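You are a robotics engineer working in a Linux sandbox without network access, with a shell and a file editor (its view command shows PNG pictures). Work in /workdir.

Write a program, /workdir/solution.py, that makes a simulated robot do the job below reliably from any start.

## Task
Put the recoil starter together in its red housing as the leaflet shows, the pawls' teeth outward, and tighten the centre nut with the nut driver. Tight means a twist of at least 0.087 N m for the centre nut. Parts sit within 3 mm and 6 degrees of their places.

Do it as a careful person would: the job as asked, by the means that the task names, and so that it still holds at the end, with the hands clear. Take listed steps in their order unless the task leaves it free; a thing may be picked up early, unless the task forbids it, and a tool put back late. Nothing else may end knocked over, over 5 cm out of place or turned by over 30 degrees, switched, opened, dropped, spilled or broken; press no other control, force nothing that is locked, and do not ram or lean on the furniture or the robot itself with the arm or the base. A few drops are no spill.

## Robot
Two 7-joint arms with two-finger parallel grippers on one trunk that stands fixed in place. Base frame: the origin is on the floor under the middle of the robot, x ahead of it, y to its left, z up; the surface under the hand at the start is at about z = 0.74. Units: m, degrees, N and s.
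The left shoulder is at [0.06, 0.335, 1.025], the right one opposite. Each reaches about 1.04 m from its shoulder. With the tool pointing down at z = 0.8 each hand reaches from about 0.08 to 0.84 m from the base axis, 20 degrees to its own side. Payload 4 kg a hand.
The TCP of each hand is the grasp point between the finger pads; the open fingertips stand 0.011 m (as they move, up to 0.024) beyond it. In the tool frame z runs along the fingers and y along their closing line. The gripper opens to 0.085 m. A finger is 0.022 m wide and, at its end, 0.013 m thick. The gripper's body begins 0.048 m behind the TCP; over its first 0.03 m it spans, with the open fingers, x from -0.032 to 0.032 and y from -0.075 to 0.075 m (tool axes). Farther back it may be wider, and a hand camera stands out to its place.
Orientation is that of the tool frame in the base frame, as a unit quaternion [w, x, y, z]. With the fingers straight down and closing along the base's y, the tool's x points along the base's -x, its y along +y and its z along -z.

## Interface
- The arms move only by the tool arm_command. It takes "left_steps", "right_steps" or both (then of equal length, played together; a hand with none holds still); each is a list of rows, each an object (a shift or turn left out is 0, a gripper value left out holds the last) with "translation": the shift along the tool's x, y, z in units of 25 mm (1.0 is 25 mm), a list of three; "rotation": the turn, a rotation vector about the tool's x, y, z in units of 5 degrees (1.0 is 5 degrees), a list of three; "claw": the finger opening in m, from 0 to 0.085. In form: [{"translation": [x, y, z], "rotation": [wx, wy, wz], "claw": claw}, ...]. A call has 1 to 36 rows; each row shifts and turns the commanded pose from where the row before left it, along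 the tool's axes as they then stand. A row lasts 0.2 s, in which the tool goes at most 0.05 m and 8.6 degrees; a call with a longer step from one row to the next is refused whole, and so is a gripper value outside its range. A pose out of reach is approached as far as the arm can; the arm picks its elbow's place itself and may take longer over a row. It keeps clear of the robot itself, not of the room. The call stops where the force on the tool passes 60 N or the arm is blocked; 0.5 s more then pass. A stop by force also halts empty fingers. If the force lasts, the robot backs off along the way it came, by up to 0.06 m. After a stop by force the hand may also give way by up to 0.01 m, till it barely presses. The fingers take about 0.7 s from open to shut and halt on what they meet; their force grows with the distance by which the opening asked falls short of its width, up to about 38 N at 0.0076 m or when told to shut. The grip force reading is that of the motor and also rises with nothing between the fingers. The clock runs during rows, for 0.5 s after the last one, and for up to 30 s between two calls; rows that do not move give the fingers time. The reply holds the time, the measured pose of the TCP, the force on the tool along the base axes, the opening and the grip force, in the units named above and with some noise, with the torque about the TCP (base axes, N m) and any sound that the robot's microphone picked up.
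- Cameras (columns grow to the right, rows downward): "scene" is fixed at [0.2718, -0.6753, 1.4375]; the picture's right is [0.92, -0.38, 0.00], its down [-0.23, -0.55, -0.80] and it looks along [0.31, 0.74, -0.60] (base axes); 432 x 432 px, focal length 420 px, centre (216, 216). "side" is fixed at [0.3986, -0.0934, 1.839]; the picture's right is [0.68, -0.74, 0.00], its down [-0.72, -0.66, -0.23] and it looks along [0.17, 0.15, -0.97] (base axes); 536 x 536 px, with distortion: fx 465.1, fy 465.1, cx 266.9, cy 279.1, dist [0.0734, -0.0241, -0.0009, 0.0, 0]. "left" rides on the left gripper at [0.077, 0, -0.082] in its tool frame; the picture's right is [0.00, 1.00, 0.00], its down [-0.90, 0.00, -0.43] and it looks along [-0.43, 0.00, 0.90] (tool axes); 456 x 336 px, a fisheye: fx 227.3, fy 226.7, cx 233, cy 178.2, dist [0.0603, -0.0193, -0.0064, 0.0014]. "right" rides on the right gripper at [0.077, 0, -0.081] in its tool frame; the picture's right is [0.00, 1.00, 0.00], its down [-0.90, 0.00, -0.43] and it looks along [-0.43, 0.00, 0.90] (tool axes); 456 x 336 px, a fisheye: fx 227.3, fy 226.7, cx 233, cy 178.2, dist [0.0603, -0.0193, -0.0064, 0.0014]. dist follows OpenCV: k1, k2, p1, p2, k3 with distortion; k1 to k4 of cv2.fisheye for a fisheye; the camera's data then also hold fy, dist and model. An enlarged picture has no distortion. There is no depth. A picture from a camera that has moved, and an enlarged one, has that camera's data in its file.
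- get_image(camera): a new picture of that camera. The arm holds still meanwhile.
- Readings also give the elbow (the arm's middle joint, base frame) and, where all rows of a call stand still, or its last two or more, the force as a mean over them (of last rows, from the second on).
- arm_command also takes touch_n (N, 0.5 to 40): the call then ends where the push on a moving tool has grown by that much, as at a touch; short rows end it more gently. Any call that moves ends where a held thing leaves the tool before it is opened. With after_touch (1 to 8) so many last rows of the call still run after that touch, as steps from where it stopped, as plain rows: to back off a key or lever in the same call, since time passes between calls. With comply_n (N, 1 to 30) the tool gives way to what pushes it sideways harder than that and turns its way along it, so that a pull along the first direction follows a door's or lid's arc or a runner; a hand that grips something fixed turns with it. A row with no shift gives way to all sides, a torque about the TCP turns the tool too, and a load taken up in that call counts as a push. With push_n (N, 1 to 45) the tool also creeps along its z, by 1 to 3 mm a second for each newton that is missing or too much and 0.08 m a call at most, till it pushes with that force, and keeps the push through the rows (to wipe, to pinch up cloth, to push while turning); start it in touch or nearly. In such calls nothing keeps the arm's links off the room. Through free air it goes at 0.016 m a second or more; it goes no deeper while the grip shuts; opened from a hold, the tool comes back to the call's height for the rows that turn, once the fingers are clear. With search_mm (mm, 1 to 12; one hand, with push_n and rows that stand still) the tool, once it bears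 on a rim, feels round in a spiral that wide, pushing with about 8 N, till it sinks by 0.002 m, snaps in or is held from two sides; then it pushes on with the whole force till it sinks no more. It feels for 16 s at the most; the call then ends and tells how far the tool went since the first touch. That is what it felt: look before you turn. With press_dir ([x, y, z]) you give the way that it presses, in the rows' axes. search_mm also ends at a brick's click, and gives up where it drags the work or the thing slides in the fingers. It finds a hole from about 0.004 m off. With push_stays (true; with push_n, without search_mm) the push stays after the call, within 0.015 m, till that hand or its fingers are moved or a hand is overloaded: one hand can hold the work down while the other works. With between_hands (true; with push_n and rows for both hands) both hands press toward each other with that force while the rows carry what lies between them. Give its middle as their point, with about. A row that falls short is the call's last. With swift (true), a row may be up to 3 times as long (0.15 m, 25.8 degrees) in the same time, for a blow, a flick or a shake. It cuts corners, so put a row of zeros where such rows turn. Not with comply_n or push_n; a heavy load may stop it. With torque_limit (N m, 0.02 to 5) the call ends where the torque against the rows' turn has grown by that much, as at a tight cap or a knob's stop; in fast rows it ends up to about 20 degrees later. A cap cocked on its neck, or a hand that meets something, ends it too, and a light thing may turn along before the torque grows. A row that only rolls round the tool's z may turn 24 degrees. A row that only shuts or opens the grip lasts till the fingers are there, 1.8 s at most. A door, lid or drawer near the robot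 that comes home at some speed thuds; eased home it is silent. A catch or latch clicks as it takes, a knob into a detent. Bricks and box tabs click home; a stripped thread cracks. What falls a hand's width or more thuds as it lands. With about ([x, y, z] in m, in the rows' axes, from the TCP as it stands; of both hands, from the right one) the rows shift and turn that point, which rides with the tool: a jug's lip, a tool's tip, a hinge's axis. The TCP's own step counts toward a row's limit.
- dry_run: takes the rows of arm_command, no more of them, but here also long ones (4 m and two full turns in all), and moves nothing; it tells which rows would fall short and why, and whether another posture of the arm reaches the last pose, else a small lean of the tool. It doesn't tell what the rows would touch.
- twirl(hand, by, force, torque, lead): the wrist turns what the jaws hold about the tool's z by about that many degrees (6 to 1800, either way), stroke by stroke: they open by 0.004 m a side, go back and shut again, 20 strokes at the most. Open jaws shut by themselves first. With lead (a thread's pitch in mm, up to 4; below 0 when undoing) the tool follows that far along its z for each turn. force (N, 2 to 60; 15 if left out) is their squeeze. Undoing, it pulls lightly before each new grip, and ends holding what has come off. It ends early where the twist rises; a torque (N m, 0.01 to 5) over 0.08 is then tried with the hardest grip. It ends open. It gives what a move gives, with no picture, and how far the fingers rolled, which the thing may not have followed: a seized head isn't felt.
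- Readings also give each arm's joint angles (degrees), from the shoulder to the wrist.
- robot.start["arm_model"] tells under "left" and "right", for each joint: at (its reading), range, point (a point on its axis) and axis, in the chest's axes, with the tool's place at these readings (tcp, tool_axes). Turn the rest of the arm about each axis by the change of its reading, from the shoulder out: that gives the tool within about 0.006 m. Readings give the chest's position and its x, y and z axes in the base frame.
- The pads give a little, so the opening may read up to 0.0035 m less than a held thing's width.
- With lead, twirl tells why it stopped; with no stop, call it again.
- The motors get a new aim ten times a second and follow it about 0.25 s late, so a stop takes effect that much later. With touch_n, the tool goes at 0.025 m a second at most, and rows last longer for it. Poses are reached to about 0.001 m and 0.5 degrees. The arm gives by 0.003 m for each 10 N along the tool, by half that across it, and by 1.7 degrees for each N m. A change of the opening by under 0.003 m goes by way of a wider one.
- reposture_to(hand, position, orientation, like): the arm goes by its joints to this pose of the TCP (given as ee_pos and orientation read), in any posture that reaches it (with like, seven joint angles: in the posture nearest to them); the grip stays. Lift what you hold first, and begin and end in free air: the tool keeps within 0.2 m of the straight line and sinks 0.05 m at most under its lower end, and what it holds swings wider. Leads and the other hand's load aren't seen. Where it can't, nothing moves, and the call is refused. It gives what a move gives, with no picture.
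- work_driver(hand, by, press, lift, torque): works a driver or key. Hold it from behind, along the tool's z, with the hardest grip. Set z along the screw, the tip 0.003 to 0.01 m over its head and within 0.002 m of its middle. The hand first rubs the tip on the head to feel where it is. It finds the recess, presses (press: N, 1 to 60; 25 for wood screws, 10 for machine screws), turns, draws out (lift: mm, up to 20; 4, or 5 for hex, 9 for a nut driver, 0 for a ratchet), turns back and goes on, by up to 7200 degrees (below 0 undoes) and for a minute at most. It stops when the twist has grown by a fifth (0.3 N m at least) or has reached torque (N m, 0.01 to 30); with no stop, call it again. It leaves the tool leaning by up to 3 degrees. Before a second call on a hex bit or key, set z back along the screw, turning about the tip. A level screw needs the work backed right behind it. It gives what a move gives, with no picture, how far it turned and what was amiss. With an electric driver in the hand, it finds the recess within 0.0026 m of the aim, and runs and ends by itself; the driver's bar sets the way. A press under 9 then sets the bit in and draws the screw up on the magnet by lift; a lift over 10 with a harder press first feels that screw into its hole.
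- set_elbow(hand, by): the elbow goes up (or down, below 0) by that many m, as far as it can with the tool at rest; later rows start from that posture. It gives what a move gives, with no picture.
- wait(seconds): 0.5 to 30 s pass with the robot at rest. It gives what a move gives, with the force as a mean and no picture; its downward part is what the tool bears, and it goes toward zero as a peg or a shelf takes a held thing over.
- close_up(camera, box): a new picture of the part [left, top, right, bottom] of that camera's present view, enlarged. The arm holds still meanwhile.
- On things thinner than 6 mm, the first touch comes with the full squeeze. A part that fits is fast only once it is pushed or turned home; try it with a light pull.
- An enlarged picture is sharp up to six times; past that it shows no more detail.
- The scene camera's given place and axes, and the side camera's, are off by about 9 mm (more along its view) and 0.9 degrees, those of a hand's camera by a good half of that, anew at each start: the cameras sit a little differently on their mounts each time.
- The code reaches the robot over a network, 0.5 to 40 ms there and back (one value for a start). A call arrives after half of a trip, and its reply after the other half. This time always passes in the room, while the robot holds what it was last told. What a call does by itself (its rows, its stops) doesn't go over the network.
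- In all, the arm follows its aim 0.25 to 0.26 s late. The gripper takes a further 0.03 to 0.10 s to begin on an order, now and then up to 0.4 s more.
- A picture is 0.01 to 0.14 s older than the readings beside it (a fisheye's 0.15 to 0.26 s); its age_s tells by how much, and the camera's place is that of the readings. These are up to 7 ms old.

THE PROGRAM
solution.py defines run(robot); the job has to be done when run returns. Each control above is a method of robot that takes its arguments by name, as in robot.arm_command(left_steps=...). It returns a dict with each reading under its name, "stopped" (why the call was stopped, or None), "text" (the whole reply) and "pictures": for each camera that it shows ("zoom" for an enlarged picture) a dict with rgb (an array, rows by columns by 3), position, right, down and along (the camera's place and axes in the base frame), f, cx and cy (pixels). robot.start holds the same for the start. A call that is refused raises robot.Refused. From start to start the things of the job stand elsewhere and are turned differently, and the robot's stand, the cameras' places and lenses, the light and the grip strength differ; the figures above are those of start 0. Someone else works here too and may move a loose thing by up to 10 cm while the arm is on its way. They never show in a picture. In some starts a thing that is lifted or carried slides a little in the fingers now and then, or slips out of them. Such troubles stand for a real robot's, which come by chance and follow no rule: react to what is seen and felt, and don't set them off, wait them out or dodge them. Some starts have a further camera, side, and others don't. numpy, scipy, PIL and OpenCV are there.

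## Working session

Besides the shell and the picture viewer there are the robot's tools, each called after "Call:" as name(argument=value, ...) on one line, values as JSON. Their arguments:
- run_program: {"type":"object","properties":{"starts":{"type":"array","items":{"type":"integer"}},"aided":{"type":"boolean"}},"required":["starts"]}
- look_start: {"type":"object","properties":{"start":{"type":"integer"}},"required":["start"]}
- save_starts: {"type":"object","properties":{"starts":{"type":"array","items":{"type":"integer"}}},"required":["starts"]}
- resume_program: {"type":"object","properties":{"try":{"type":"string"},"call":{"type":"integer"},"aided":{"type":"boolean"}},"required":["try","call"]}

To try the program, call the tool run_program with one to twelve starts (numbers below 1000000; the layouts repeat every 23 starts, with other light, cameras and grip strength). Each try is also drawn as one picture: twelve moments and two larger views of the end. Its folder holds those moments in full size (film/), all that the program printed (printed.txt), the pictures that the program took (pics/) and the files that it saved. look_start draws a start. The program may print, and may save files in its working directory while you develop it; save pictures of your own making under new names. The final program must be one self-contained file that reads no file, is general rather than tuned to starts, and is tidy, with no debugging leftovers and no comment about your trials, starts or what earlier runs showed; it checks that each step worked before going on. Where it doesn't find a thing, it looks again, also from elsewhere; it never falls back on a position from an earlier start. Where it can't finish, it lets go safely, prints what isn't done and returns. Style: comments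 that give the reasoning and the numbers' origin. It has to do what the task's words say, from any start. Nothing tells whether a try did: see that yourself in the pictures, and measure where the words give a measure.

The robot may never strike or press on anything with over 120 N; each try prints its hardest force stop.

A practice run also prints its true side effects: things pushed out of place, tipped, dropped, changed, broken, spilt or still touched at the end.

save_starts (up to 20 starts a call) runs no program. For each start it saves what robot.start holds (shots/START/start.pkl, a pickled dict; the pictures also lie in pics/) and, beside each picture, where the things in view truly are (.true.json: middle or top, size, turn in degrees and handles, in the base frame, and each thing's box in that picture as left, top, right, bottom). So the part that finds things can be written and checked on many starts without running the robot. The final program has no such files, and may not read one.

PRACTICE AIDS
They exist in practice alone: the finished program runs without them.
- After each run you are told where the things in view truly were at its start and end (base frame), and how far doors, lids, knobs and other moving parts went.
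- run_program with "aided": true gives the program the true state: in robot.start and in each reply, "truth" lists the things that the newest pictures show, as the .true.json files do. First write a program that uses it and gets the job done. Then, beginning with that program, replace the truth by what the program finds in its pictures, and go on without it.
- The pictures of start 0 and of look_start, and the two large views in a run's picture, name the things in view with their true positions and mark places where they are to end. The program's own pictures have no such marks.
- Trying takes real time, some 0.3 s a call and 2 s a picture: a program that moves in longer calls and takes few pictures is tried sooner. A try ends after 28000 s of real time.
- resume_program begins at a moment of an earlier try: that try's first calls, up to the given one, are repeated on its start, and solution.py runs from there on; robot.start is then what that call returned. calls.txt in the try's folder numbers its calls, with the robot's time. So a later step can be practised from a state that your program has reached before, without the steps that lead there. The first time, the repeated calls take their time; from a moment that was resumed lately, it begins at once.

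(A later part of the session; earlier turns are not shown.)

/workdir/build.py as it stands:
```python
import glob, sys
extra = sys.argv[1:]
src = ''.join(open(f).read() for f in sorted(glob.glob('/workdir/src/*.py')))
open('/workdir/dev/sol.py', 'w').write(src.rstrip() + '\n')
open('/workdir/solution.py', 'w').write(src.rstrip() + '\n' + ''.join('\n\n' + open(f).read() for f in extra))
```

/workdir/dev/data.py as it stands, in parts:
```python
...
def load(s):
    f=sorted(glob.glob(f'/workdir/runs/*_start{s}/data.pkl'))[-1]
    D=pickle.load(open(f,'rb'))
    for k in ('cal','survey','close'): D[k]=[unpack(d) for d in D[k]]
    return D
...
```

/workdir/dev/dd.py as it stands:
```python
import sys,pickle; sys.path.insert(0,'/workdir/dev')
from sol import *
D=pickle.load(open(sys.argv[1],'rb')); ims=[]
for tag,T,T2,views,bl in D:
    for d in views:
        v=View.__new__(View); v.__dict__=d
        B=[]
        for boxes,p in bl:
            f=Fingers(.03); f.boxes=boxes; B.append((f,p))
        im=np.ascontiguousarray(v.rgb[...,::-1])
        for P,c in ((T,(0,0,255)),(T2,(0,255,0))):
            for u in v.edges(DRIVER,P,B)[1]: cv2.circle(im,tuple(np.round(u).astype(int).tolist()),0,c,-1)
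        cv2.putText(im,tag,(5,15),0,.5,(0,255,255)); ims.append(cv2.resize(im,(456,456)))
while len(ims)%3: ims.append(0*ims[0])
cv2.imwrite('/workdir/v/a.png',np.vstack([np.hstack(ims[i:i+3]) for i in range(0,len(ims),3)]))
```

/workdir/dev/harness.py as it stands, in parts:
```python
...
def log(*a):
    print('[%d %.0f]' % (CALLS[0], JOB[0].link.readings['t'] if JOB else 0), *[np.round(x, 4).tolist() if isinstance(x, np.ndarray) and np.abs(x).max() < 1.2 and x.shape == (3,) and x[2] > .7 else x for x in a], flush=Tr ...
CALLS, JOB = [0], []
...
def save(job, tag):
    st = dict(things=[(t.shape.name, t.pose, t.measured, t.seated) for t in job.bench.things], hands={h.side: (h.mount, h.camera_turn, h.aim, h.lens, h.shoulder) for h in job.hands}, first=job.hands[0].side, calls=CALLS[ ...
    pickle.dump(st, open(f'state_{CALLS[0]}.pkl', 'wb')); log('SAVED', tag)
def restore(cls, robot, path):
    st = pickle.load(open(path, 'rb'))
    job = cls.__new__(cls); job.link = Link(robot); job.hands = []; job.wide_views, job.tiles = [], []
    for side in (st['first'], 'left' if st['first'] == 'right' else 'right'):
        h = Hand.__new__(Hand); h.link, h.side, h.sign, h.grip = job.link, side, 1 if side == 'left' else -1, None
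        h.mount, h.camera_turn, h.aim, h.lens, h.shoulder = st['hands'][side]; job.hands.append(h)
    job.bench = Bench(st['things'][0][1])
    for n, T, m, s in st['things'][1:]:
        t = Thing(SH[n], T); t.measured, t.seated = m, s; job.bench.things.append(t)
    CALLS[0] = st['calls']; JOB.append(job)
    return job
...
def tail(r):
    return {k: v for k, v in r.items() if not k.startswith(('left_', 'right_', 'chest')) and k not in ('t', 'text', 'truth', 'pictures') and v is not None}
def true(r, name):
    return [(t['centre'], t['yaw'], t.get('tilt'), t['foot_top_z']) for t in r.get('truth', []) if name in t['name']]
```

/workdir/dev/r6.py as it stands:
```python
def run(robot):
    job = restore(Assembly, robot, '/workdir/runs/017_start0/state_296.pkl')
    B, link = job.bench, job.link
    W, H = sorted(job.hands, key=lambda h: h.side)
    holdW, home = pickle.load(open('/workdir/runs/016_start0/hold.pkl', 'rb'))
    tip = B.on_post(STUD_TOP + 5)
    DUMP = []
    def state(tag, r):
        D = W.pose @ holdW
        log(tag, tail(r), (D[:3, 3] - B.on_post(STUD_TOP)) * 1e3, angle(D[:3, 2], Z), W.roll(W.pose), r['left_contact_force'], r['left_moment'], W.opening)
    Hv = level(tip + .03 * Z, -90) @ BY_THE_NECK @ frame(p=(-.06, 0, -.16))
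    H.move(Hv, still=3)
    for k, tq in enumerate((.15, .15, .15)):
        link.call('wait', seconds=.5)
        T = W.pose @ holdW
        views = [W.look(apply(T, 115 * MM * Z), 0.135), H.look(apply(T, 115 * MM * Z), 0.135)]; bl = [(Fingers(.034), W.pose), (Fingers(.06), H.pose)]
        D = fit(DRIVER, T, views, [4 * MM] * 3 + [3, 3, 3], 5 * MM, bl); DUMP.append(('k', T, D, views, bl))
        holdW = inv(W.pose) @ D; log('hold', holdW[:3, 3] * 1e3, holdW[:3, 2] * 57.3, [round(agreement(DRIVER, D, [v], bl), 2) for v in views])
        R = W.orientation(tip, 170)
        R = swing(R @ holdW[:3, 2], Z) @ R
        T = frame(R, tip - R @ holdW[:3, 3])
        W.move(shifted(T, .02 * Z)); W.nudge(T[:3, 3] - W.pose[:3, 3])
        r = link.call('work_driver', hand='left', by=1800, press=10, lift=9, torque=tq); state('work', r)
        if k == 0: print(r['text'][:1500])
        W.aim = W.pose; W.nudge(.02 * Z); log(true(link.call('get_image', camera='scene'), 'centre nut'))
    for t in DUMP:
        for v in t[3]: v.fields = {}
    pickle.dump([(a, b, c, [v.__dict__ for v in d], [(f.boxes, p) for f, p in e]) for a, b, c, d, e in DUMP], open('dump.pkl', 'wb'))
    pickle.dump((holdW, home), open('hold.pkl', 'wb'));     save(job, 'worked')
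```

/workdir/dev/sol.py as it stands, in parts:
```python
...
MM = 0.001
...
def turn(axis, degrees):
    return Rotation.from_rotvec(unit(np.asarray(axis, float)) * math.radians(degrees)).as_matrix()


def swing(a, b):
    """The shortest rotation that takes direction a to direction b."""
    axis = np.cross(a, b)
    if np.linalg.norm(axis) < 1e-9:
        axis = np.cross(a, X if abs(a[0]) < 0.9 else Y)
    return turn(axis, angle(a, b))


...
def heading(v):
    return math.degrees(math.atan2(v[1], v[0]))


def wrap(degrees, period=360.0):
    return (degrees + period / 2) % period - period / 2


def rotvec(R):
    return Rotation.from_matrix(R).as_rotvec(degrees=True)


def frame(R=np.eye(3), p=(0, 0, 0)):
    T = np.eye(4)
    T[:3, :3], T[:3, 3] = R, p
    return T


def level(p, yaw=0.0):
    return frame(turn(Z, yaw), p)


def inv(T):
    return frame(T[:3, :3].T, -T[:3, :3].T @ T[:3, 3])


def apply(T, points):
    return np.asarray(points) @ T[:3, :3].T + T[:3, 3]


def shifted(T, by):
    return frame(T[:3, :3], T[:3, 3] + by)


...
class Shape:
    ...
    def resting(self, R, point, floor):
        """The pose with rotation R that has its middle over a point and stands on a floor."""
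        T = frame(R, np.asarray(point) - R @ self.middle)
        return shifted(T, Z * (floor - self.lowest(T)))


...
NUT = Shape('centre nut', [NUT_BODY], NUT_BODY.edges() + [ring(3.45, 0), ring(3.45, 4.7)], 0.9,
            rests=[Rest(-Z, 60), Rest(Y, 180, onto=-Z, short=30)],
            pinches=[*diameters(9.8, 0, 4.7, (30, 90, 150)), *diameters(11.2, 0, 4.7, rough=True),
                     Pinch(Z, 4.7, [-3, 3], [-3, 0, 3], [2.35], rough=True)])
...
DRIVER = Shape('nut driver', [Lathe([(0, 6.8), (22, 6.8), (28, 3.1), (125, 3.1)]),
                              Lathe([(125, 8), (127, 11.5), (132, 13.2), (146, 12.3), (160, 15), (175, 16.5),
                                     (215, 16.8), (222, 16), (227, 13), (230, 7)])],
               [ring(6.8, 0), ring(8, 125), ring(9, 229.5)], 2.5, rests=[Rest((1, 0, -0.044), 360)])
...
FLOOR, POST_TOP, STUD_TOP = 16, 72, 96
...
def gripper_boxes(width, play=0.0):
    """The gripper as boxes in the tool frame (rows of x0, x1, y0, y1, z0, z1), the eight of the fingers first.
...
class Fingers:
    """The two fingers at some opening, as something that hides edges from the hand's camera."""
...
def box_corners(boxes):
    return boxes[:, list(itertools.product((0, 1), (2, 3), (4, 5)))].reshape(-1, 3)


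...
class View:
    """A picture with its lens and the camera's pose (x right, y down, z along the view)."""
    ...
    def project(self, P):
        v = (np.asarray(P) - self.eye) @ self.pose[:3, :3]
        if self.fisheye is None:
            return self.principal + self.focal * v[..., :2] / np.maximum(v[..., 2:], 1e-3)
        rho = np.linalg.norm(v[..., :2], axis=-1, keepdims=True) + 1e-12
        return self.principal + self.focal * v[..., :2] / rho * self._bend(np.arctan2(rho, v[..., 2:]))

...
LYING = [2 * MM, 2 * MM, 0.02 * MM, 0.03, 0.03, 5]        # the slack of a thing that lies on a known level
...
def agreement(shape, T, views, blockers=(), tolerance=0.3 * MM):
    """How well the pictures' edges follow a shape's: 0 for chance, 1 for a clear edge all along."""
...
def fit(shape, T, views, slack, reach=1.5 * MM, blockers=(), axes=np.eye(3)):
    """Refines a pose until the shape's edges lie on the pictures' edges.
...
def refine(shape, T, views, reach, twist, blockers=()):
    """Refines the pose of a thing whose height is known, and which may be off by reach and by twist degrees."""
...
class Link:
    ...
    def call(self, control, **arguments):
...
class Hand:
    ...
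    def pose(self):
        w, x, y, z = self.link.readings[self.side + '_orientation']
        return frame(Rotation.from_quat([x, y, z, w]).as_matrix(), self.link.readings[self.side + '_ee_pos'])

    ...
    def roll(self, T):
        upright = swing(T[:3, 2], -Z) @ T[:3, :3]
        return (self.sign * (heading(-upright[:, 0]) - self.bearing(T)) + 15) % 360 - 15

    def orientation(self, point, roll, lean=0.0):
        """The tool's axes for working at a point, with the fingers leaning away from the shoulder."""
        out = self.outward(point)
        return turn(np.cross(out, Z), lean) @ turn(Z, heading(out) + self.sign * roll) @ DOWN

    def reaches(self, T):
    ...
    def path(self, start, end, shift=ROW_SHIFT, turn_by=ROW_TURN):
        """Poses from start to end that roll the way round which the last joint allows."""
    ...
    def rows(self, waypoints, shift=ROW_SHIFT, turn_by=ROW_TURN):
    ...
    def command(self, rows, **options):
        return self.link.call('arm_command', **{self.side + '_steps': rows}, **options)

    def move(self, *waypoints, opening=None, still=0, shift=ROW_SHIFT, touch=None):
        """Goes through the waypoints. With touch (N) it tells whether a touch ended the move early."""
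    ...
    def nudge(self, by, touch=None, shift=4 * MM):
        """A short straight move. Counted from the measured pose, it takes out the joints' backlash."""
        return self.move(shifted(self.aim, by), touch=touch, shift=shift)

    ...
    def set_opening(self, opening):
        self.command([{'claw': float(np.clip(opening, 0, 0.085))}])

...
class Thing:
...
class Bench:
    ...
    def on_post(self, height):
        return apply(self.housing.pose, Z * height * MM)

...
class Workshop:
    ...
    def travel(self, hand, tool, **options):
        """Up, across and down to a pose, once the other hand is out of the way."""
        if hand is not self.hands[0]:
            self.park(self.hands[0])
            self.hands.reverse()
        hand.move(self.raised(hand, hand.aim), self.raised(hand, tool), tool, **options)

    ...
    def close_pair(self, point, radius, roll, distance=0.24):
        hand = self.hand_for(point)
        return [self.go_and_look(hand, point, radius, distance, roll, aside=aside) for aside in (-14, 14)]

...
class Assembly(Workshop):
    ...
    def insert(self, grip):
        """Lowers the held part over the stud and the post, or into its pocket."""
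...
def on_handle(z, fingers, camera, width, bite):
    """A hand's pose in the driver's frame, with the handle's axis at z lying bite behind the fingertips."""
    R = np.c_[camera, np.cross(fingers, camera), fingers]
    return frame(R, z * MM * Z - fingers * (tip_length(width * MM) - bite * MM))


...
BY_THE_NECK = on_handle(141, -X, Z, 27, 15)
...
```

Call:
resume_program(try="021_start0", call=330, aided=true)

```text
start 0: the program ran to its end; ended at 585 s after 58 calls; force stops 0; side effects: rs driver is still touched; picture: runs/022_start0/film.png
truly, at the start (base frame, m): spring cassette middle [0.786, 0.215, 0.746], turned -82.0 degrees; blue thrust washer middle [0.606, -0.195, 0.766], turned -96.0 degrees; rope reel middle [0.55, 0.326, 0.755], turned 129.0 degrees; orange pawl middle [0.548, -0.09, 0.747], turned -138.0 degrees; orange pawl middle [0.467, -0.045, 0.759], turned 25.0 degrees; friction spring middle [0.722, -0.149, 0.746], turned -138.0 degrees; guide plate middle [0.745, -0.275, 0.746], turned -115.0 degrees; steel washer middle [0.599, -0.255, 0.765], turned -96.0 degrees; starter parts holder middle [0.55, -0.25, 0.752], turned -96.0 degrees
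truly, at the end (base frame, m): rope reel middle [0.555, 0.05, 0.788], turned 90.0 degrees; orange pawl middle [0.554, 0.018, 0.805], turned -90.0 degrees; orange pawl middle [0.555, 0.083, 0.805], turned 90.0 degrees; guide plate middle [0.555, 0.049, 0.821], turned -90.0 degrees; steel washer middle [0.555, 0.049, 0.828], turned -54.0 degrees; centre nut middle [0.555, 0.05, 0.835], turned -74.0 degrees; nut driver middle [0.553, 0.05, 0.955], turned 171.0 degrees; starter parts holder middle [0.55, -0.25, 0.752], turned -96.0 degrees; leaflet middle [0.959, -0.007, 0.873], turned -95.0 degrees
[330 531] open 0.0329
[331 533] [49.2, 27.1, -7.9, 92.3, 59.6, 65.9, 70.5]
[332 533] nut [-0.01 -0.03 -4.18] 19.839720592360376 0.6430470151998134
[335 533] tip [ 2.5  -0.45 -0.39] 0.6980728257523765
[338 538] (0, 0, 0) [0.47 1.5  1.32] True [-0.1   0.2   1.23] [ 0.6 -0.5 -0.3] -0.1
[342 542] (0, 0, 5) [ 0.77 -0.06  1.37] True [-0.1312, 0.3426, 1.1662] [ 1.3 -1.3 -0.3] 5.1
[346 546] (0, 0, -5) [0.66 0.94 1.32] True [0.37 0.59 1.32] [0.9 0.3 0.6] -4.8
[350 550] (0, 0, 10) [-0.71  0.06  1.57] True [-0.21 -0.24  1.37] [ 0.6  0.4 -0.3] 9.9
[354 555] (0, 0, -10) [-0.6231, -1.0258, 1.1592] True [-0.0491, -0.7563, 1.0842] [-0.1  0.   0.7] -9.8
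[358 559] (0.5, 0, 0) [0.78 1.74 1.63] True [-0.84  0.43  1.4 ] [ 0.6 -1.6  1.2] -0.3
[362 562] (-0.5, 0, 0) [-1.22  0.19  1.33] True [-1.39  0.04  1.35] [-0.5, -0.2, 0.9] 0.1
[366 566] (0, 0.5, 0) [0.68 0.44 1.33] True [-0.16 -0.08  1.23] [ 0.8  0.4 -0.2] -0.3
[370 569] (0, -0.5, 0) [-0.46  0.35  1.61] True [-0.2571, 0.1535, 1.1098] [0.4, 0.6, 1.0] 0.2
[374 573] (1, 0, 0) [1.74 0.45 1.51] True [ 1.08 -0.18  1.24] [ 0.3  1.  -0.5] 0.2
[378 577] (-1, 0, 0) [-1.84  0.33  1.6 ] True [-1.19 -0.65  1.4 ] [-0.6  0.5  0.4] -0.3
[382 581] (0, 1, 0) [0.48 0.07 1.41] True [-0.56  0.35  1.31] [ 0.1 -0.2  0.4] 0.2
[386 584] (0, -1, 0) [-1.   -1.35  1.64] True [-0.78 -1.69  1.24] [0.6 0.5 0.6] -0.1
[388 585] [([0.555, 0.05, 0.835], -74.0, 0, [0.832, 0.837])]
[388 585] SAVED driver
```

```bash
cd /workdir && cat > dev/r4.py <<'E'
def run(robot):
    job = restore(Assembly, robot, '/workdir/runs/010_start0/state_254.pkl')
    B, link = job.bench, job.link
    W, H = sorted(job.hands, key=lambda h: h.side)
    drv = Thing(DRIVER, DRIVER.resting(turn(Z, -102 + 180) @ swing(DRIVER.rests[0].down, -Z), np.array([0.726, 0.018, 0.755]), B.table)); B.things.append(drv)
    def look(h, T):
        return h.look(apply(T, 115 * MM * Z), 0.135)
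    for z, slant, lean, bite, w in ((141, 0, -8, 8.5, 27), (192, 40, -6, 7.5, 34), (180, 0, -8, 10.5, 34)):
        G = on_handle(z, turn(Z, lean) @ turn(Y, slant) @ X, turn(Z, lean) @ turn(Y, slant) @ -Z, w, bite)
        T = drv.pose @ G
        log('reach', W.reaches(T), W.roll(T), T[:3, 2], apply(T, box_corners(gripper_boxes(w * MM, .003)))[:, 2].min() - B.table)
        job.travel(W, shifted(T, .06 * Z), opening=.046, still=3)
        v = look(W, drv.pose); drv.pose = refine(DRIVER, drv.pose, [v], 10 * MM, 4, [(Fingers(.046), W.pose)])
        T = drv.pose @ G
        W.move(shifted(T, .02 * Z)); log(W.nudge(T[:3, 3] - W.pose[:3, 3], touch=5)); W.set_opening(0); log(W.opening)
        W.nudge(.04 * Z, shift=.01)
        for k in range(4):
            o = []
            for i in range(10):
                link.call('wait', seconds=2); o.append(round(W.opening * 1e3, 1))
            r = link.call('get_image', camera='left'); log(o, true(r, 'driver'))
        W.nudge(-.038 * Z, touch=3); W.set_opening(.046); W.nudge(.06 * Z, shift=.02)
E
python3 build.py dev/harness.py dev/r4.py
```

```text
(no output)
```

Call:
resume_program(try="010_start0", call=254, aided=true)

```text
start 0: the program crashed; ended at 677 s after 105 calls; force stops 0; side effects: none; picture: runs/023_start0/film.png
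truly, at the start (base frame, m): spring cassette middle [0.786, 0.215, 0.746], turned -82.0 degrees; blue thrust washer middle [0.606, -0.195, 0.766], turned -96.0 degrees; rope reel middle [0.55, 0.326, 0.755], turned 129.0 degrees; orange pawl middle [0.548, -0.09, 0.747], turned -138.0 degrees; orange pawl middle [0.467, -0.045, 0.759], turned 25.0 degrees; friction spring middle [0.722, -0.149, 0.746], turned -138.0 degrees; guide plate middle [0.745, -0.275, 0.746], turned -115.0 degrees; steel washer middle [0.599, -0.255, 0.765], turned -96.0 degrees; starter parts holder middle [0.55, -0.25, 0.752], turned -96.0 degrees
truly, at the end (base frame, m): rope reel middle [0.555, 0.05, 0.788], turned 90.0 degrees; orange pawl middle [0.554, 0.018, 0.805], turned -90.0 degrees; orange pawl middle [0.555, 0.083, 0.805], turned 90.0 degrees; guide plate middle [0.555, 0.049, 0.821], turned -90.0 degrees; steel washer middle [0.555, 0.049, 0.828], turned -54.0 degrees; centre nut middle [0.555, 0.05, 0.835], turned -70.0 degrees; nut driver middle [0.782, 0.008, 0.752], turned -114.0 degrees; leaflet middle [0.959, -0.007, 0.873], turned -95.0 degrees; starter parts holder middle [0.55, -0.25, 0.752], turned -96.0 degrees
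[254 446] reach True 103.21199024324109 [ 0.15  0.01 -0.99] 0.002671531598909649
[259 457] False
[260 458] 0.028
[272 485] [28.0, 28.0, 28.0, 28.0, 28.0, 28.0, 28.0, 28.0, 28.0, 28.0] [([0.729, 0.018, 0.794], -102.0, 2, [0.777, 0.812])]
[283 511] [28.0, 28.0, 28.0, 28.0, 28.0, 28.0, 28.0, 28.0, 28.0, 28.0] [([0.729, 0.018, 0.794], -102.0, 2, [0.775, 0.813])]
[294 536] [28.0, 28.0, 28.0, 28.0, 28.0, 28.0, 28.0, 28.0, 28.0, 28.0] [([0.729, 0.018, 0.794], -101.0, 3, [0.773, 0.814])]
[305 561] [28.0, 28.0, 28.0, 28.0, 28.0, 28.0, 28.0, 28.0, 28.0, 28.0] [([0.729, 0.018, 0.793], -101.0, 4, [0.771, 0.816])]
[308 566] reach True 79.01632943561755 [-0.05 -0.61 -0.79] 0.0016952142923631897
[312 573] False
[313 574] 0.0339
[325 600] [0.2, 0.2, 0.2, 0.2, 0.2, 0.2, 0.2, 0.2, 0.2, 0.2] [([0.782, 0.008, 0.752], -114.0, 101, [0.727, 0.778])]
[336 626] [0.2, 0.2, 0.2, 0.2, 0.2, 0.2, 0.2, 0.2, 0.2, 0.2] [([0.782, 0.008, 0.752], -114.0, 101, [0.727, 0.778])]
[347 651] [0.2, 0.2, 0.2, 0.2, 0.2, 0.2, 0.2, 0.2, 0.2, 0.2] [([0.782, 0.008, 0.752], -114.0, 101, [0.727, 0.778])]
[358 677] [0.2, 0.2, 0.2, 0.2, 0.2, 0.2, 0.2, 0.2, 0.2, 0.2] [([0.782, 0.008, 0.752], -114.0, 101, [0.727, 0.778])]
[359 677] STOPPED arm_command stopped in row 1 (left hand): the held thing left the tool; the commanded pose is now the measured one
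Traceback (most recent call last):
  File "solution.py", line 1596, in run
    W.nudge(-.038 * Z, touch=3); W.set_opening(.046); W.nudge(.06 * Z, shift=.02)
    ~~~~~~~^^^^^^^^^^^^^^^^^^^^
  File "solution.py", line 770, in nudge
    return self.move(shifted(self.aim, by), touch=touch, shift=shift)
           ~~~~~~~~~^^^^^^^^^^^^^^^^^^^^^^^^^^^^^^^^^^^^^^^^^^^^^^^^^
  File "solution.py", line 760, in move
    raise Trouble(f'the {self.side} hand {stopped}')
<run_path>.Trouble: the left hand stopped in row 1 (left hand): the held thing left the tool; the commanded pose is now the measured one
```

```bash
cd /workdir
cat > dev/r9.py <<'E'
def run(robot):
    job = restore(Assembly, robot, '/workdir/runs/010_start0/state_254.pkl')
    B, link = job.bench, job.link
    W, H = sorted(job.hands, key=lambda h: h.side)
    top = B.on_post(STUD_TOP)
    p = top + (-3.6 + 1.5 + 24.3) * MM * Z
    T = frame(H.orientation(p, 150), p)
    job.travel(H, shifted(T, .02 * Z), opening=.018); H.nudge(p + .005 * Z - H.pose[:3, 3]); H.nudge(p - H.pose[:3, 3])
    for k in range(5):
        r = link.call('twirl', hand=H.side, by=360, force=10, lead=1.0)
        log(tail(r), (H.pose[:3, 3] - p) * 1e3, H.opening, H.roll(H.pose))
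        log([true(r, n) for r in [link.call('get_image', camera='scene')] for n in ('centre nut', 'steel', 'plate', 'reel')])
        if r['stopped']: break
    H.aim = H.pose; H.nudge(.03 * Z); save(job, 'snug')
E
python3 build.py dev/harness.py dev/r9.py
```

```text
(no output)
```

Call:
resume_program(try="010_start0", call=254, aided=true)

```text
start 0: the program ran to its end; ended at 657 s after 14 calls; force stops 0; side effects: none; picture: runs/024_start0/film.png
truly, at the start (base frame, m): spring cassette middle [0.786, 0.215, 0.746], turned -82.0 degrees; blue thrust washer middle [0.606, -0.195, 0.766], turned -96.0 degrees; rope reel middle [0.55, 0.326, 0.755], turned 129.0 degrees; orange pawl middle [0.548, -0.09, 0.747], turned -138.0 degrees; orange pawl middle [0.467, -0.045, 0.759], turned 25.0 degrees; friction spring middle [0.722, -0.149, 0.746], turned -138.0 degrees; guide plate middle [0.745, -0.275, 0.746], turned -115.0 degrees; steel washer middle [0.599, -0.255, 0.765], turned -96.0 degrees; starter parts holder middle [0.55, -0.25, 0.752], turned -96.0 degrees
truly, at the end (base frame, m): rope reel middle [0.555, 0.051, 0.788], turned 85.0 degrees; orange pawl middle [0.551, 0.019, 0.805], turned -95.0 degrees; orange pawl middle [0.557, 0.083, 0.805], turned 85.0 degrees; guide plate middle [0.555, 0.05, 0.82], turned -102.0 degrees; steel washer middle [0.555, 0.05, 0.827], turned -67.0 degrees; centre nut middle [0.555, 0.05, 0.83], turned 153.0 degrees; nut driver middle [0.726, 0.018, 0.755], turned -102.0 degrees; starter parts holder middle [0.55, -0.25, 0.752], turned -96.0 degrees; leaflet middle [0.959, -0.007, 0.873], turned -95.0 degrees
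[258 487] {'fingers rolled': 360.0, 'strokes': 5} [ 0.02  0.13 -1.73] 0.015 334.17272345279406
[259 487] [[([0.555, 0.05, 0.834], -86.0, 0, [0.831, 0.836])], [([0.555, 0.049, 0.828], -54.0, 0, [0.827, 0.829])], [([0.555, 0.049, 0.821], -90.0, 0, [0.815, 0.827])], [([0.555, 0.05, 0.788], 90.0, 0, [0.773, 0.803])]]
[260 517] {'fingers rolled': 360.0, 'strokes': 3} [-0.08 -0.17 -2.83] 0.016 334.1457905789013
[261 517] [[([0.555, 0.05, 0.833], -86.0, 0, [0.83, 0.835])], [([0.555, 0.049, 0.828], -54.0, 0, [0.827, 0.829])], [([0.555, 0.049, 0.821], -90.0, 0, [0.815, 0.827])], [([0.555, 0.05, 0.788], 90.0, 0, [0.773, 0.803])]]
[262 547] {'fingers rolled': 360.0, 'strokes': 3} [ 0.22  0.43 -4.23] 0.016 334.34939850467646
[263 547] [[([0.555, 0.05, 0.832], -86.0, 0, [0.829, 0.834])], [([0.555, 0.049, 0.828], -54.0, 0, [0.827, 0.829])], [([0.555, 0.049, 0.821], -90.0, 0, [0.815, 0.827])], [([0.555, 0.05, 0.788], 90.0, 0, [0.773, 0.803])]]
[264 594] {'fingers rolled': 360.0, 'strokes': 6} [-0.28  0.03 -5.23] 0.0165 332.9683617565487
[265 594] [[([0.555, 0.05, 0.831], -142.0, 0, [0.828, 0.833])], [([0.555, 0.05, 0.827], -63.0, 0, [0.826, 0.828])], [([0.555, 0.049, 0.82], -98.0, 0, [0.814, 0.826])], [([0.555, 0.05, 0.788], 87.0, 0, [0.773, 0.803])]]
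[266 654] STOPPED twirl it turns too hard, or the strokes slip, at about 0.37 N m
[266 654] {'stopped': 'it turns too hard, or the strokes slip, at about 0.37 N m', 'fingers rolled': 244.0, 'strokes': 8} [-0.38 -0.07 -5.73] 0.0165 216.45214416111844
[267 654] [[([0.555, 0.05, 0.83], 153.0, 0, [0.828, 0.833])], [([0.555, 0.05, 0.827], -67.0, 0, [0.826, 0.828])], [([0.555, 0.05, 0.82], -102.0, 0, [0.814, 0.826])], [([0.555, 0.051, 0.788], 85.0, 0, [0.772, 0.803])]]
[268 657] SAVED snug
```

```bash
cd /workdir
python3 - <<'E'
s=open('dev/harness.py').read()
s=s.replace("def restore(cls, robot, path):","def restore(cls, robot, path, call=None):")
s=s.replace("CALLS[0] = st['calls']; JOB.append(job)","CALLS[0] = call or st['calls']; JOB.append(job)\n    if call:\n        for h in job.hands: h.aim = h.pose")
s+='''
DUMP = []
def dump():
    for t in DUMP:
        for v in t[3]: v.fields = {}
    pickle.dump([(a, b, c, [v.__dict__ for v in d], [(f.boxes, p) for f, p in e if isinstance(f, Fingers)]) for a, b, c, d, e in DUMP], open('dump.pkl', 'wb'))
'''
open('dev/harness.py','w').write(s)
E
cat > dev/r7.py <<'E'
def run(robot):
    job = restore(Assembly, robot, '/workdir/runs/010_start0/state_254.pkl', 263)
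    B, link = job.bench, job.link
    W, H = sorted(job.hands, key=lambda h: h.side)
    H.nudge(.03 * Z)
    top = B.on_post(STUD_TOP); az = heading(top - W.shoulder)
    views = job.close_pair(top - 4 * MM * Z, 14 * MM, 15)
    nutT = max((fit(NUT, level(top - 7 * MM * Z, a), views, [.5 * MM, .5 * MM, MM, .03, .03, 10]) for a in range(0, 60, 15)), key=lambda T: agreement(NUT, T, views))
    log('nut', (nutT[:3, 3] - top) * 1e3, heading(nutT[:3, 0]), agreement(NUT, nutT, views))
    drv = Thing(DRIVER, DRIVER.resting(turn(Z, -102 + 180) @ swing(DRIVER.rests[0].down, -Z), np.array([0.726, 0.018, 0.755]), B.table)); B.things.append(drv)
    def look(h, T):
        return h.look(apply(T, 115 * MM * Z), 0.135)
    def measure(tag, T, views, blockers, slack=[2 * MM] * 3 + [2, 2, .01]):
        T2 = fit(DRIVER, T, views, slack, 2.5 * MM, blockers)
        d = inv(T) @ T2
        log(tag, [round(agreement(DRIVER, T2, [v], blockers), 2) for v in views], 'tip', d[:3, 3] * 1e3, 'handle', (apply(d, .14 * Z) - .14 * Z) * 1e3)
        DUMP.append((tag, T, T2, views, blockers)); return T2
    R = turn(Z, -8) @ turn(Y, 25)
    G = on_handle(139, R @ X, R @ -Z, 28, 5.5)
    T = drv.pose @ G; log(W.reaches(T), apply(T, box_corners(gripper_boxes(.028, .003)))[:, 2].min() - B.table)
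    job.travel(W, shifted(T, .06 * Z), opening=.046, still=3)
    v = look(W, drv.pose); drv.pose = home = measure('lying', drv.pose, [v], [(Fingers(.046), W.pose)], LYING)
    T = drv.pose @ G
    W.move(shifted(T, .02 * Z)); log(W.nudge(T[:3, 3] - W.pose[:3, 3], touch=5)); W.set_opening(0); log(W.opening)
    holdW = inv(W.pose) @ drv.pose
    W.move(shifted(W.aim, .02 * Z), shift=.01)
    W.move(shifted(W.aim, .22 * Z)); log(W.opening)
    tip = top + 12 * MM * Z
    U = level(tip, az + 60)
    T1 = U @ inv(holdW)
    W.move(shifted(T1, .03 * Z), T1, still=3); log(link.readings['left_joint angles'], W.opening)
    Hv = level(tip, 270) @ BY_THE_NECK @ frame(p=(-.07, 0, -.14))
    H.move(Hv, still=3)
    D = W.pose @ holdW
    D = measure('upright', D, [look(W, U), look(H, U), H.look(D[:3, 3], .025)], [(Fingers(.028), W.pose), (Fingers(.085), H.pose)])
    holdW = inv(W.pose) @ D
    dump(); pickle.dump((holdW, home, nutT), open('hold.pkl', 'wb')); save(job, 'driver')
E
python3 build.py dev/harness.py dev/r7.py
```

```text
(no output)
```

Call:
resume_program(try="024_start0", call=263, aided=true)

```text
start 0: the program ran to its end; ended at 587 s after 19 calls; force stops 0; side effects: rs driver is still touched; picture: runs/025_start0/film.png
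truly, at the start (base frame, m): spring cassette middle [0.786, 0.215, 0.746], turned -82.0 degrees; blue thrust washer middle [0.606, -0.195, 0.766], turned -96.0 degrees; rope reel middle [0.55, 0.326, 0.755], turned 129.0 degrees; orange pawl middle [0.548, -0.09, 0.747], turned -138.0 degrees; orange pawl middle [0.467, -0.045, 0.759], turned 25.0 degrees; friction spring middle [0.722, -0.149, 0.746], turned -138.0 degrees; guide plate middle [0.745, -0.275, 0.746], turned -115.0 degrees; steel washer middle [0.599, -0.255, 0.765], turned -96.0 degrees; starter parts holder middle [0.55, -0.25, 0.752], turned -96.0 degrees
truly, at the end (base frame, m): rope reel middle [0.555, 0.05, 0.788], turned 90.0 degrees; orange pawl middle [0.554, 0.018, 0.805], turned -90.0 degrees; orange pawl middle [0.555, 0.083, 0.805], turned 90.0 degrees; guide plate middle [0.555, 0.049, 0.821], turned -90.0 degrees; steel washer middle [0.555, 0.049, 0.828], turned -54.0 degrees; centre nut middle [0.555, 0.05, 0.832], turned -86.0 degrees; nut driver middle [0.555, 0.049, 0.962], turned -140.0 degrees; starter parts holder middle [0.55, -0.25, 0.752], turned -96.0 degrees; leaflet middle [0.959, -0.007, 0.873], turned -95.0 degrees
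[269 562] nut [-0.12 -0.   -7.1 ] 62.07889145622791 0.7343452995706976
[269 562] True 0.0022123060883900703
[272 570] lying [0.77] tip [0.0393, -0.9258, 0.9205] handle [0.0413, -1.1563, 0.9203]
[274 573] False
[275 574] 0.0279
[277 577] 0.0279
[278 583] [92.6, 44.3, 50.9, 105.1, 52.7, 38.5, 60.4] 0.0279
[282 587] upright [0.71, 0.84, 0.8] tip [ 0.81 -1.72  0.45] handle [ 1.63 -0.87  0.44]
[282 587] SAVED driver
```

```bash
cd /workdir && cat > dev/r8.py <<'E'
def run(robot):
    job = restore(Assembly, robot, '/workdir/runs/025_start0/state_282.pkl')
    B, link = job.bench, job.link
    W, H = sorted(job.hands, key=lambda h: h.side)
    holdW, home, nutT = pickle.load(open('/workdir/runs/025_start0/hold.pkl', 'rb'))
    top = B.on_post(STUD_TOP); az = heading(top - W.shoulder)
    log('open', W.opening, link.readings['left_elbow'])
    yaw = az + 60 + wrap(heading(nutT[:3, 0]) - az - 60, 60); log(yaw - az)
    ntop = np.array([*nutT[:2, 3], nutT[2, 3] + 4.7 * MM])
    def tip(): return ((W.pose @ holdW)[:3, 3] - ntop) * 1e3
    def remeasure():
        nonlocal holdW
        link.call('wait', seconds=.5)
        D = W.pose @ holdW
        views = [h.look(apply(D, 115 * MM * Z), 0.135) for h in (W, H)] + [H.look(D[:3, 3], .025)]; bl = [(Fingers(.028), W.pose), (Fingers(.085), H.pose)]
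        D2 = fit(DRIVER, D, views, [2 * MM] * 3 + [1, 1, .01], 1.5 * MM, bl); log('tip', (inv(D) @ D2)[:3, 3] * 1e3, [round(agreement(DRIVER, D2, [v], bl), 2) for v in views], W.opening)
        DUMP.append(('tip', D, D2, views[2:], bl))
        holdW = inv(W.pose) @ D2
    for i, (dx, dy, da) in enumerate([(0, 0, 0), (0, 0, 7), (0, 0, -7), (0, 0, 14), (0, 0, -14), (0, 0, 25), (.6, 0, 0), (-.6, 0, 0), (0, .6, 0), (0, -.6, 0), (1.2, 0, 0), (-1.2, 0, 0), (0, 1.2, 0), (0, -1.2, 0)]):
        off = np.array([dx, dy, 0]) * MM
        W.move(level(ntop + off + 5 * MM * Z, yaw + da) @ inv(holdW))
        if i % 6 == 0: remeasure()
        W.nudge(off + 1.5 * MM * Z - tip() * MM); a = tip()
        t = W.nudge(off - 3.5 * MM * Z - tip() * MM, touch=4, shift=MM)
        log((dx, dy, da), a, t, tip(), W.force, round(heading((W.pose @ holdW)[:3, 0]) - yaw, 1))
        if i == 0: D = W.pose @ holdW; DUMP.append(('on', D, D, [H.look(D[:3, 3], .015)], []))
        W.nudge((5 - tip()[2]) * MM * Z)
    remeasure()
    log(true(link.call('get_image', camera='scene'), 'centre nut'))
    dump(); pickle.dump((holdW, home, nutT), open('hold.pkl', 'wb')); save(job, 'driver')
E
python3 build.py dev/harness.py dev/r8.py
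```

```text
(no output)
```

Call:
resume_program(try="025_start0", call=282, aided=true)

```text
start 0: the program ran to its end; ended at 659 s after 74 calls; force stops 0; side effects: rs driver is still touched; picture: runs/026_start0/film.png
truly, at the start (base frame, m): spring cassette middle [0.786, 0.215, 0.746], turned -82.0 degrees; blue thrust washer middle [0.606, -0.195, 0.766], turned -96.0 degrees; rope reel middle [0.55, 0.326, 0.755], turned 129.0 degrees; orange pawl middle [0.548, -0.09, 0.747], turned -138.0 degrees; orange pawl middle [0.467, -0.045, 0.759], turned 25.0 degrees; friction spring middle [0.722, -0.149, 0.746], turned -138.0 degrees; guide plate middle [0.745, -0.275, 0.746], turned -115.0 degrees; steel washer middle [0.599, -0.255, 0.765], turned -96.0 degrees; starter parts holder middle [0.55, -0.25, 0.752], turned -96.0 degrees
truly, at the end (base frame, m): rope reel middle [0.555, 0.05, 0.788], turned 90.0 degrees; orange pawl middle [0.554, 0.018, 0.805], turned -90.0 degrees; orange pawl middle [0.555, 0.083, 0.805], turned 90.0 degrees; guide plate middle [0.555, 0.049, 0.821], turned -90.0 degrees; steel washer middle [0.555, 0.049, 0.828], turned -54.0 degrees; centre nut middle [0.555, 0.05, 0.832], turned -86.0 degrees; nut driver middle [0.553, 0.05, 0.953], turned -174.0 degrees; starter parts holder middle [0.55, -0.25, 0.752], turned -96.0 degrees; leaflet middle [0.959, -0.007, 0.873], turned -95.0 degrees
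[282 587] open 0.0279 [0.0527, 0.0298, 1.3204]
[282 587] 32.03592967686643
[287 591] tip [0.4  0.47 0.12] [0.65, 0.73, 0.82] 0.0279
[289 594] (0, 0, 0) [0.38 1.23 1.76] True [ 0.27 -0.01  0.66] [ 0.2 -0.5 -0.6] -0.0
[294 598] (0, 0, 7) [0.24 0.53 1.82] True [0.5903, -0.0948, 0.7481] [ 0.5 -1.2  0.1] 7.1
[298 603] (0, 0, -7) [0.38 1.65 1.57] True [0.6259, 0.1826, 1.046] [-0.8  0.4 -0.1] -6.9
[302 608] (0, 0, 14) [-0.11 -0.21  2.08] True [0.3893, -0.3726, 1.1124] [ 0.  -0.2  1.4] 13.7
[306 613] (0, 0, -14) [0.77 0.44 1.93] True [0.1702, -0.2345, 0.971] [ 0.9 -0.4  0.3] -13.8
[310 618] (0, 0, 25) [ 1.48 -0.85  1.05] True [1.1081, -0.6703, 1.1488] [0.3 0.1 1.3] 24.5
[316 622] tip [-1.2   0.28 -0.17] [0.63, 0.75, 0.89] 0.0279
[318 625] (0.6, 0, 0) [0.89 0.71 1.72] True [ 0.9  -0.02  0.52] [ 0.  -0.6 -0.4] 0.3
[322 629] (-0.6, 0, 0) [0.2258, 0.6989, 0.9377] True [0.1405, 0.7623, 0.9347] [0.3 0.4 0.7] 0.2
[326 633] (0, 0.6, 0) [0.6949, 0.1532, 0.7361] True [0.81 0.09 0.62] [ 0.2 -0.9  0.5] -0.4
[330 637] (0, -0.6, 0) [ 0.31 -0.49  1.59] True [ 0.5  -0.21  0.21] [-0.4  0.1  0. ] 0.1
[334 642] (1.2, 0, 0) [ 1.59 -0.56  1.75] True [ 1.18 -0.54  0.2 ] [ 0.5 -0.4  0.3] 0.1
[338 646] (-1.2, 0, 0) [-1.05  0.5   1.58] True [-1.1169, -0.5449, 0.7095] [0.3, 0.7, 1.1] 0.1
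[344 648] tip [ 0.35 -0.1   0.02] [0.65, 0.75, 0.89] 0.0279
[346 652] (0, 1.2, 0) [0.5  1.22 2.09] True [-0.16  1.41  0.92] [ 0.2 -0.1 -0.8] 0.1
[350 656] (0, -1.2, 0) [0.9681, 0.3124, 0.9234] True [ 0.66 -0.13  0.13] [-0.6, -0.6, 1.0] 0.1
[355 658] tip [-0.34  0.11  0.06] [0.66, 0.74, 0.89] 0.0279
[356 658] [([0.555, 0.05, 0.832], -86.0, 0, [0.829, 0.834])]
[356 658] SAVED driver
```

```bash
cd /workdir && python3 dev/dd.py runs/026_start0/dump.pkl && python3 -c "
from PIL import Image
m=Image.open('v/a.png'); m.crop((0,0,912,456)).resize((1368,684),Image.LANCZOS).save('v/a.png')"
```

```text
(no output)
```

View /workdir/v/a.png

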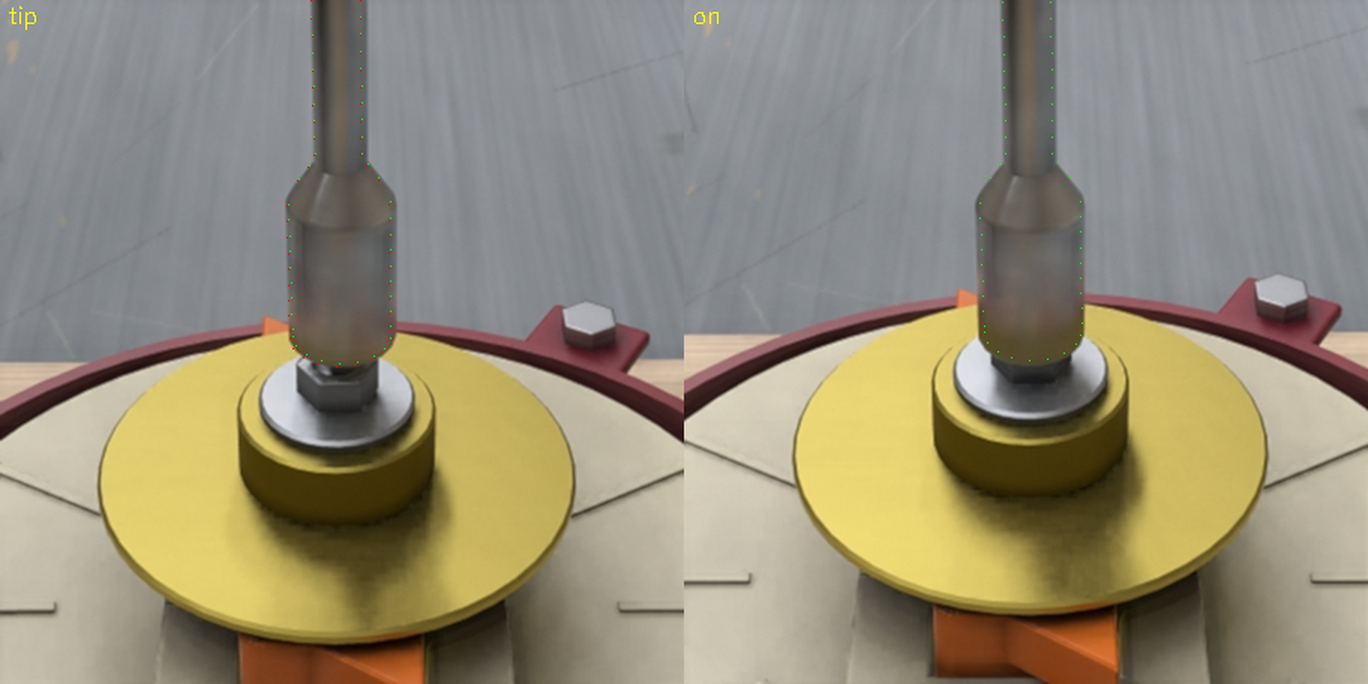

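```bash
cd /workdir && cat > dev/sk.py <<'E'
import sys,pickle; sys.path.insert(0,'/workdir/dev')
from sol import *
D=pickle.load(open('runs/020_start0/dump.pkl','rb'))
tag,T,_,views,_=D[1]
v=View.__new__(View); v.__dict__=views[0]
g=np.arange(-11,11,.03)*MM
P=apply(T,np.dstack([*np.meshgrid(g,g,indexing='ij'),np.zeros((len(g),len(g)))]))
im=cv2.remap(v.rgb,*v.project(P).astype(np.float32).transpose(2,0,1),cv2.INTER_CUBIC)
im=np.ascontiguousarray((255*(im/255.)**.6).astype(np.uint8)[...,::-1])
for k in range(-10,11):
    u=int((k+11)/.03); cv2.line(im,(u,0),(u,10 if k%5 else 25),(0,255,255)); cv2.line(im,(0,u),(10 if k%5 else 25,u),(0,255,255))
cv2.imwrite('v/a.png',im); print(apply(inv(T),v.eye))
E
python3 dev/sk.py
```

```text
[-0.00918367 -0.00093017 -0.19113933]
```

View /workdir/v/a.png

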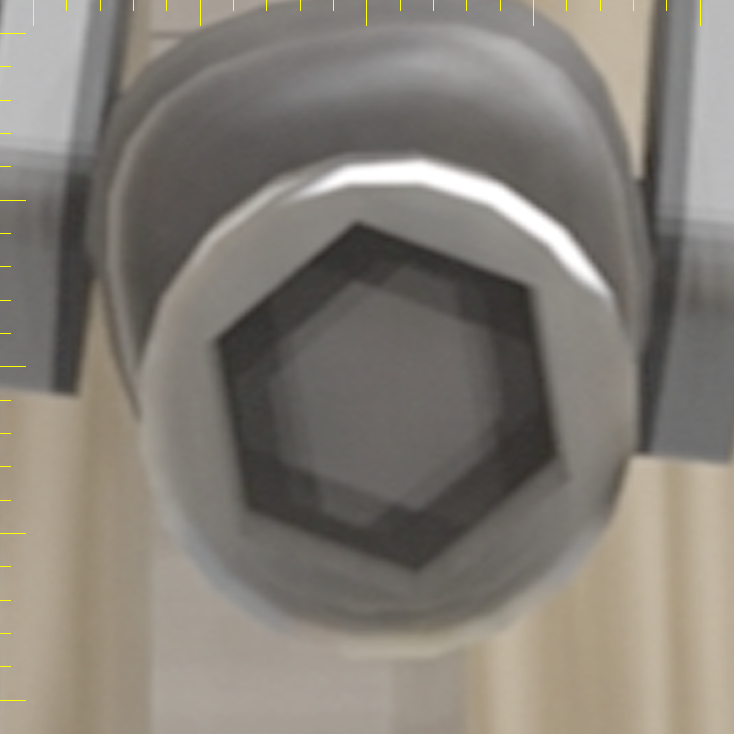

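```bash
cd /workdir && cat > dev/r8.py <<'E'
def run(robot):
    job = restore(Assembly, robot, '/workdir/runs/026_start0/state_356.pkl')
    B, link = job.bench, job.link
    W, H = sorted(job.hands, key=lambda h: h.side)
    holdW, home, nutT = pickle.load(open('/workdir/runs/026_start0/hold.pkl', 'rb'))
    top = B.on_post(STUD_TOP); az = heading(top - W.shoulder)
    ntop = np.array([*nutT[:2, 3], nutT[2, 3] + 5.4 * MM])
    def tip(): return ((W.pose @ holdW)[:3, 3] - ntop) * 1e3
    def remeasure():
        nonlocal holdW
        link.call('wait', seconds=.5)
        D = W.pose @ holdW
        views = [h.look(apply(D, 115 * MM * Z), 0.135) for h in (W, H)] + [H.look(D[:3, 3], .025)]; bl = [(Fingers(.028), W.pose), (Fingers(.085), H.pose)]
        D2 = fit(DRIVER, D, views, [2 * MM] * 3 + [1, 1, .01], 1.5 * MM, bl); log('tip', (inv(D) @ D2)[:3, 3] * 1e3, [round(agreement(DRIVER, D2, [v], bl), 2) for v in views], W.opening)
        holdW = inv(W.pose) @ D2
    for trial, (push, rad) in enumerate([(3, 0), (3, .6), (3, 1.2), (5, 0), (5, 1.2), (2, .8)]):
        yaw = az + 85
        W.move(level(ntop + 5 * MM * Z, yaw) @ inv(holdW)); remeasure()
        W.nudge(1.5 * MM * Z - tip() * MM); W.nudge(-2 * MM * Z - tip() * MM, touch=3); log('trial', push, rad, tip(), link.readings['left_joint angles'])
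        for seg in range(4):
            z = (W.pose @ holdW)[2, 3]; prev = frame(p=(0, 0, 0)) @ W.pose; rows = []
            for k in range(1, 13):
                a = math.radians(60 * k)
                yaw -= 1.4
                T = level(np.array([ntop[0] + rad * MM * math.cos(a), ntop[1] + rad * MM * math.sin(a), z]), yaw) @ inv(holdW)
                st = inv(prev) @ T; prev = T
                rows.append({'translation': (st[:3, 3] / 0.025).tolist(), 'rotation': (rotvec(st[:3, :3]) / 5).tolist()})
            r = W.command(rows, push_n=push, press_dir=(-holdW[:3, 2]).tolist())
            log(seg, tip(), W.force, r['left_moment'], tail(r), round(heading((W.pose @ holdW)[:3, 0]) - az, 1))
        W.aim = W.pose; W.nudge((5 - tip()[2]) * MM * Z)
        log([true(r, n) for r in [link.call('get_image', camera='scene')] for n in ('centre nut', 'steel', 'reel')])
    pickle.dump((holdW, home, nutT), open('hold.pkl', 'wb')); save(job, 'driver')
E
python3 build.py dev/harness.py dev/r8.py
```

```text
(no output)
```

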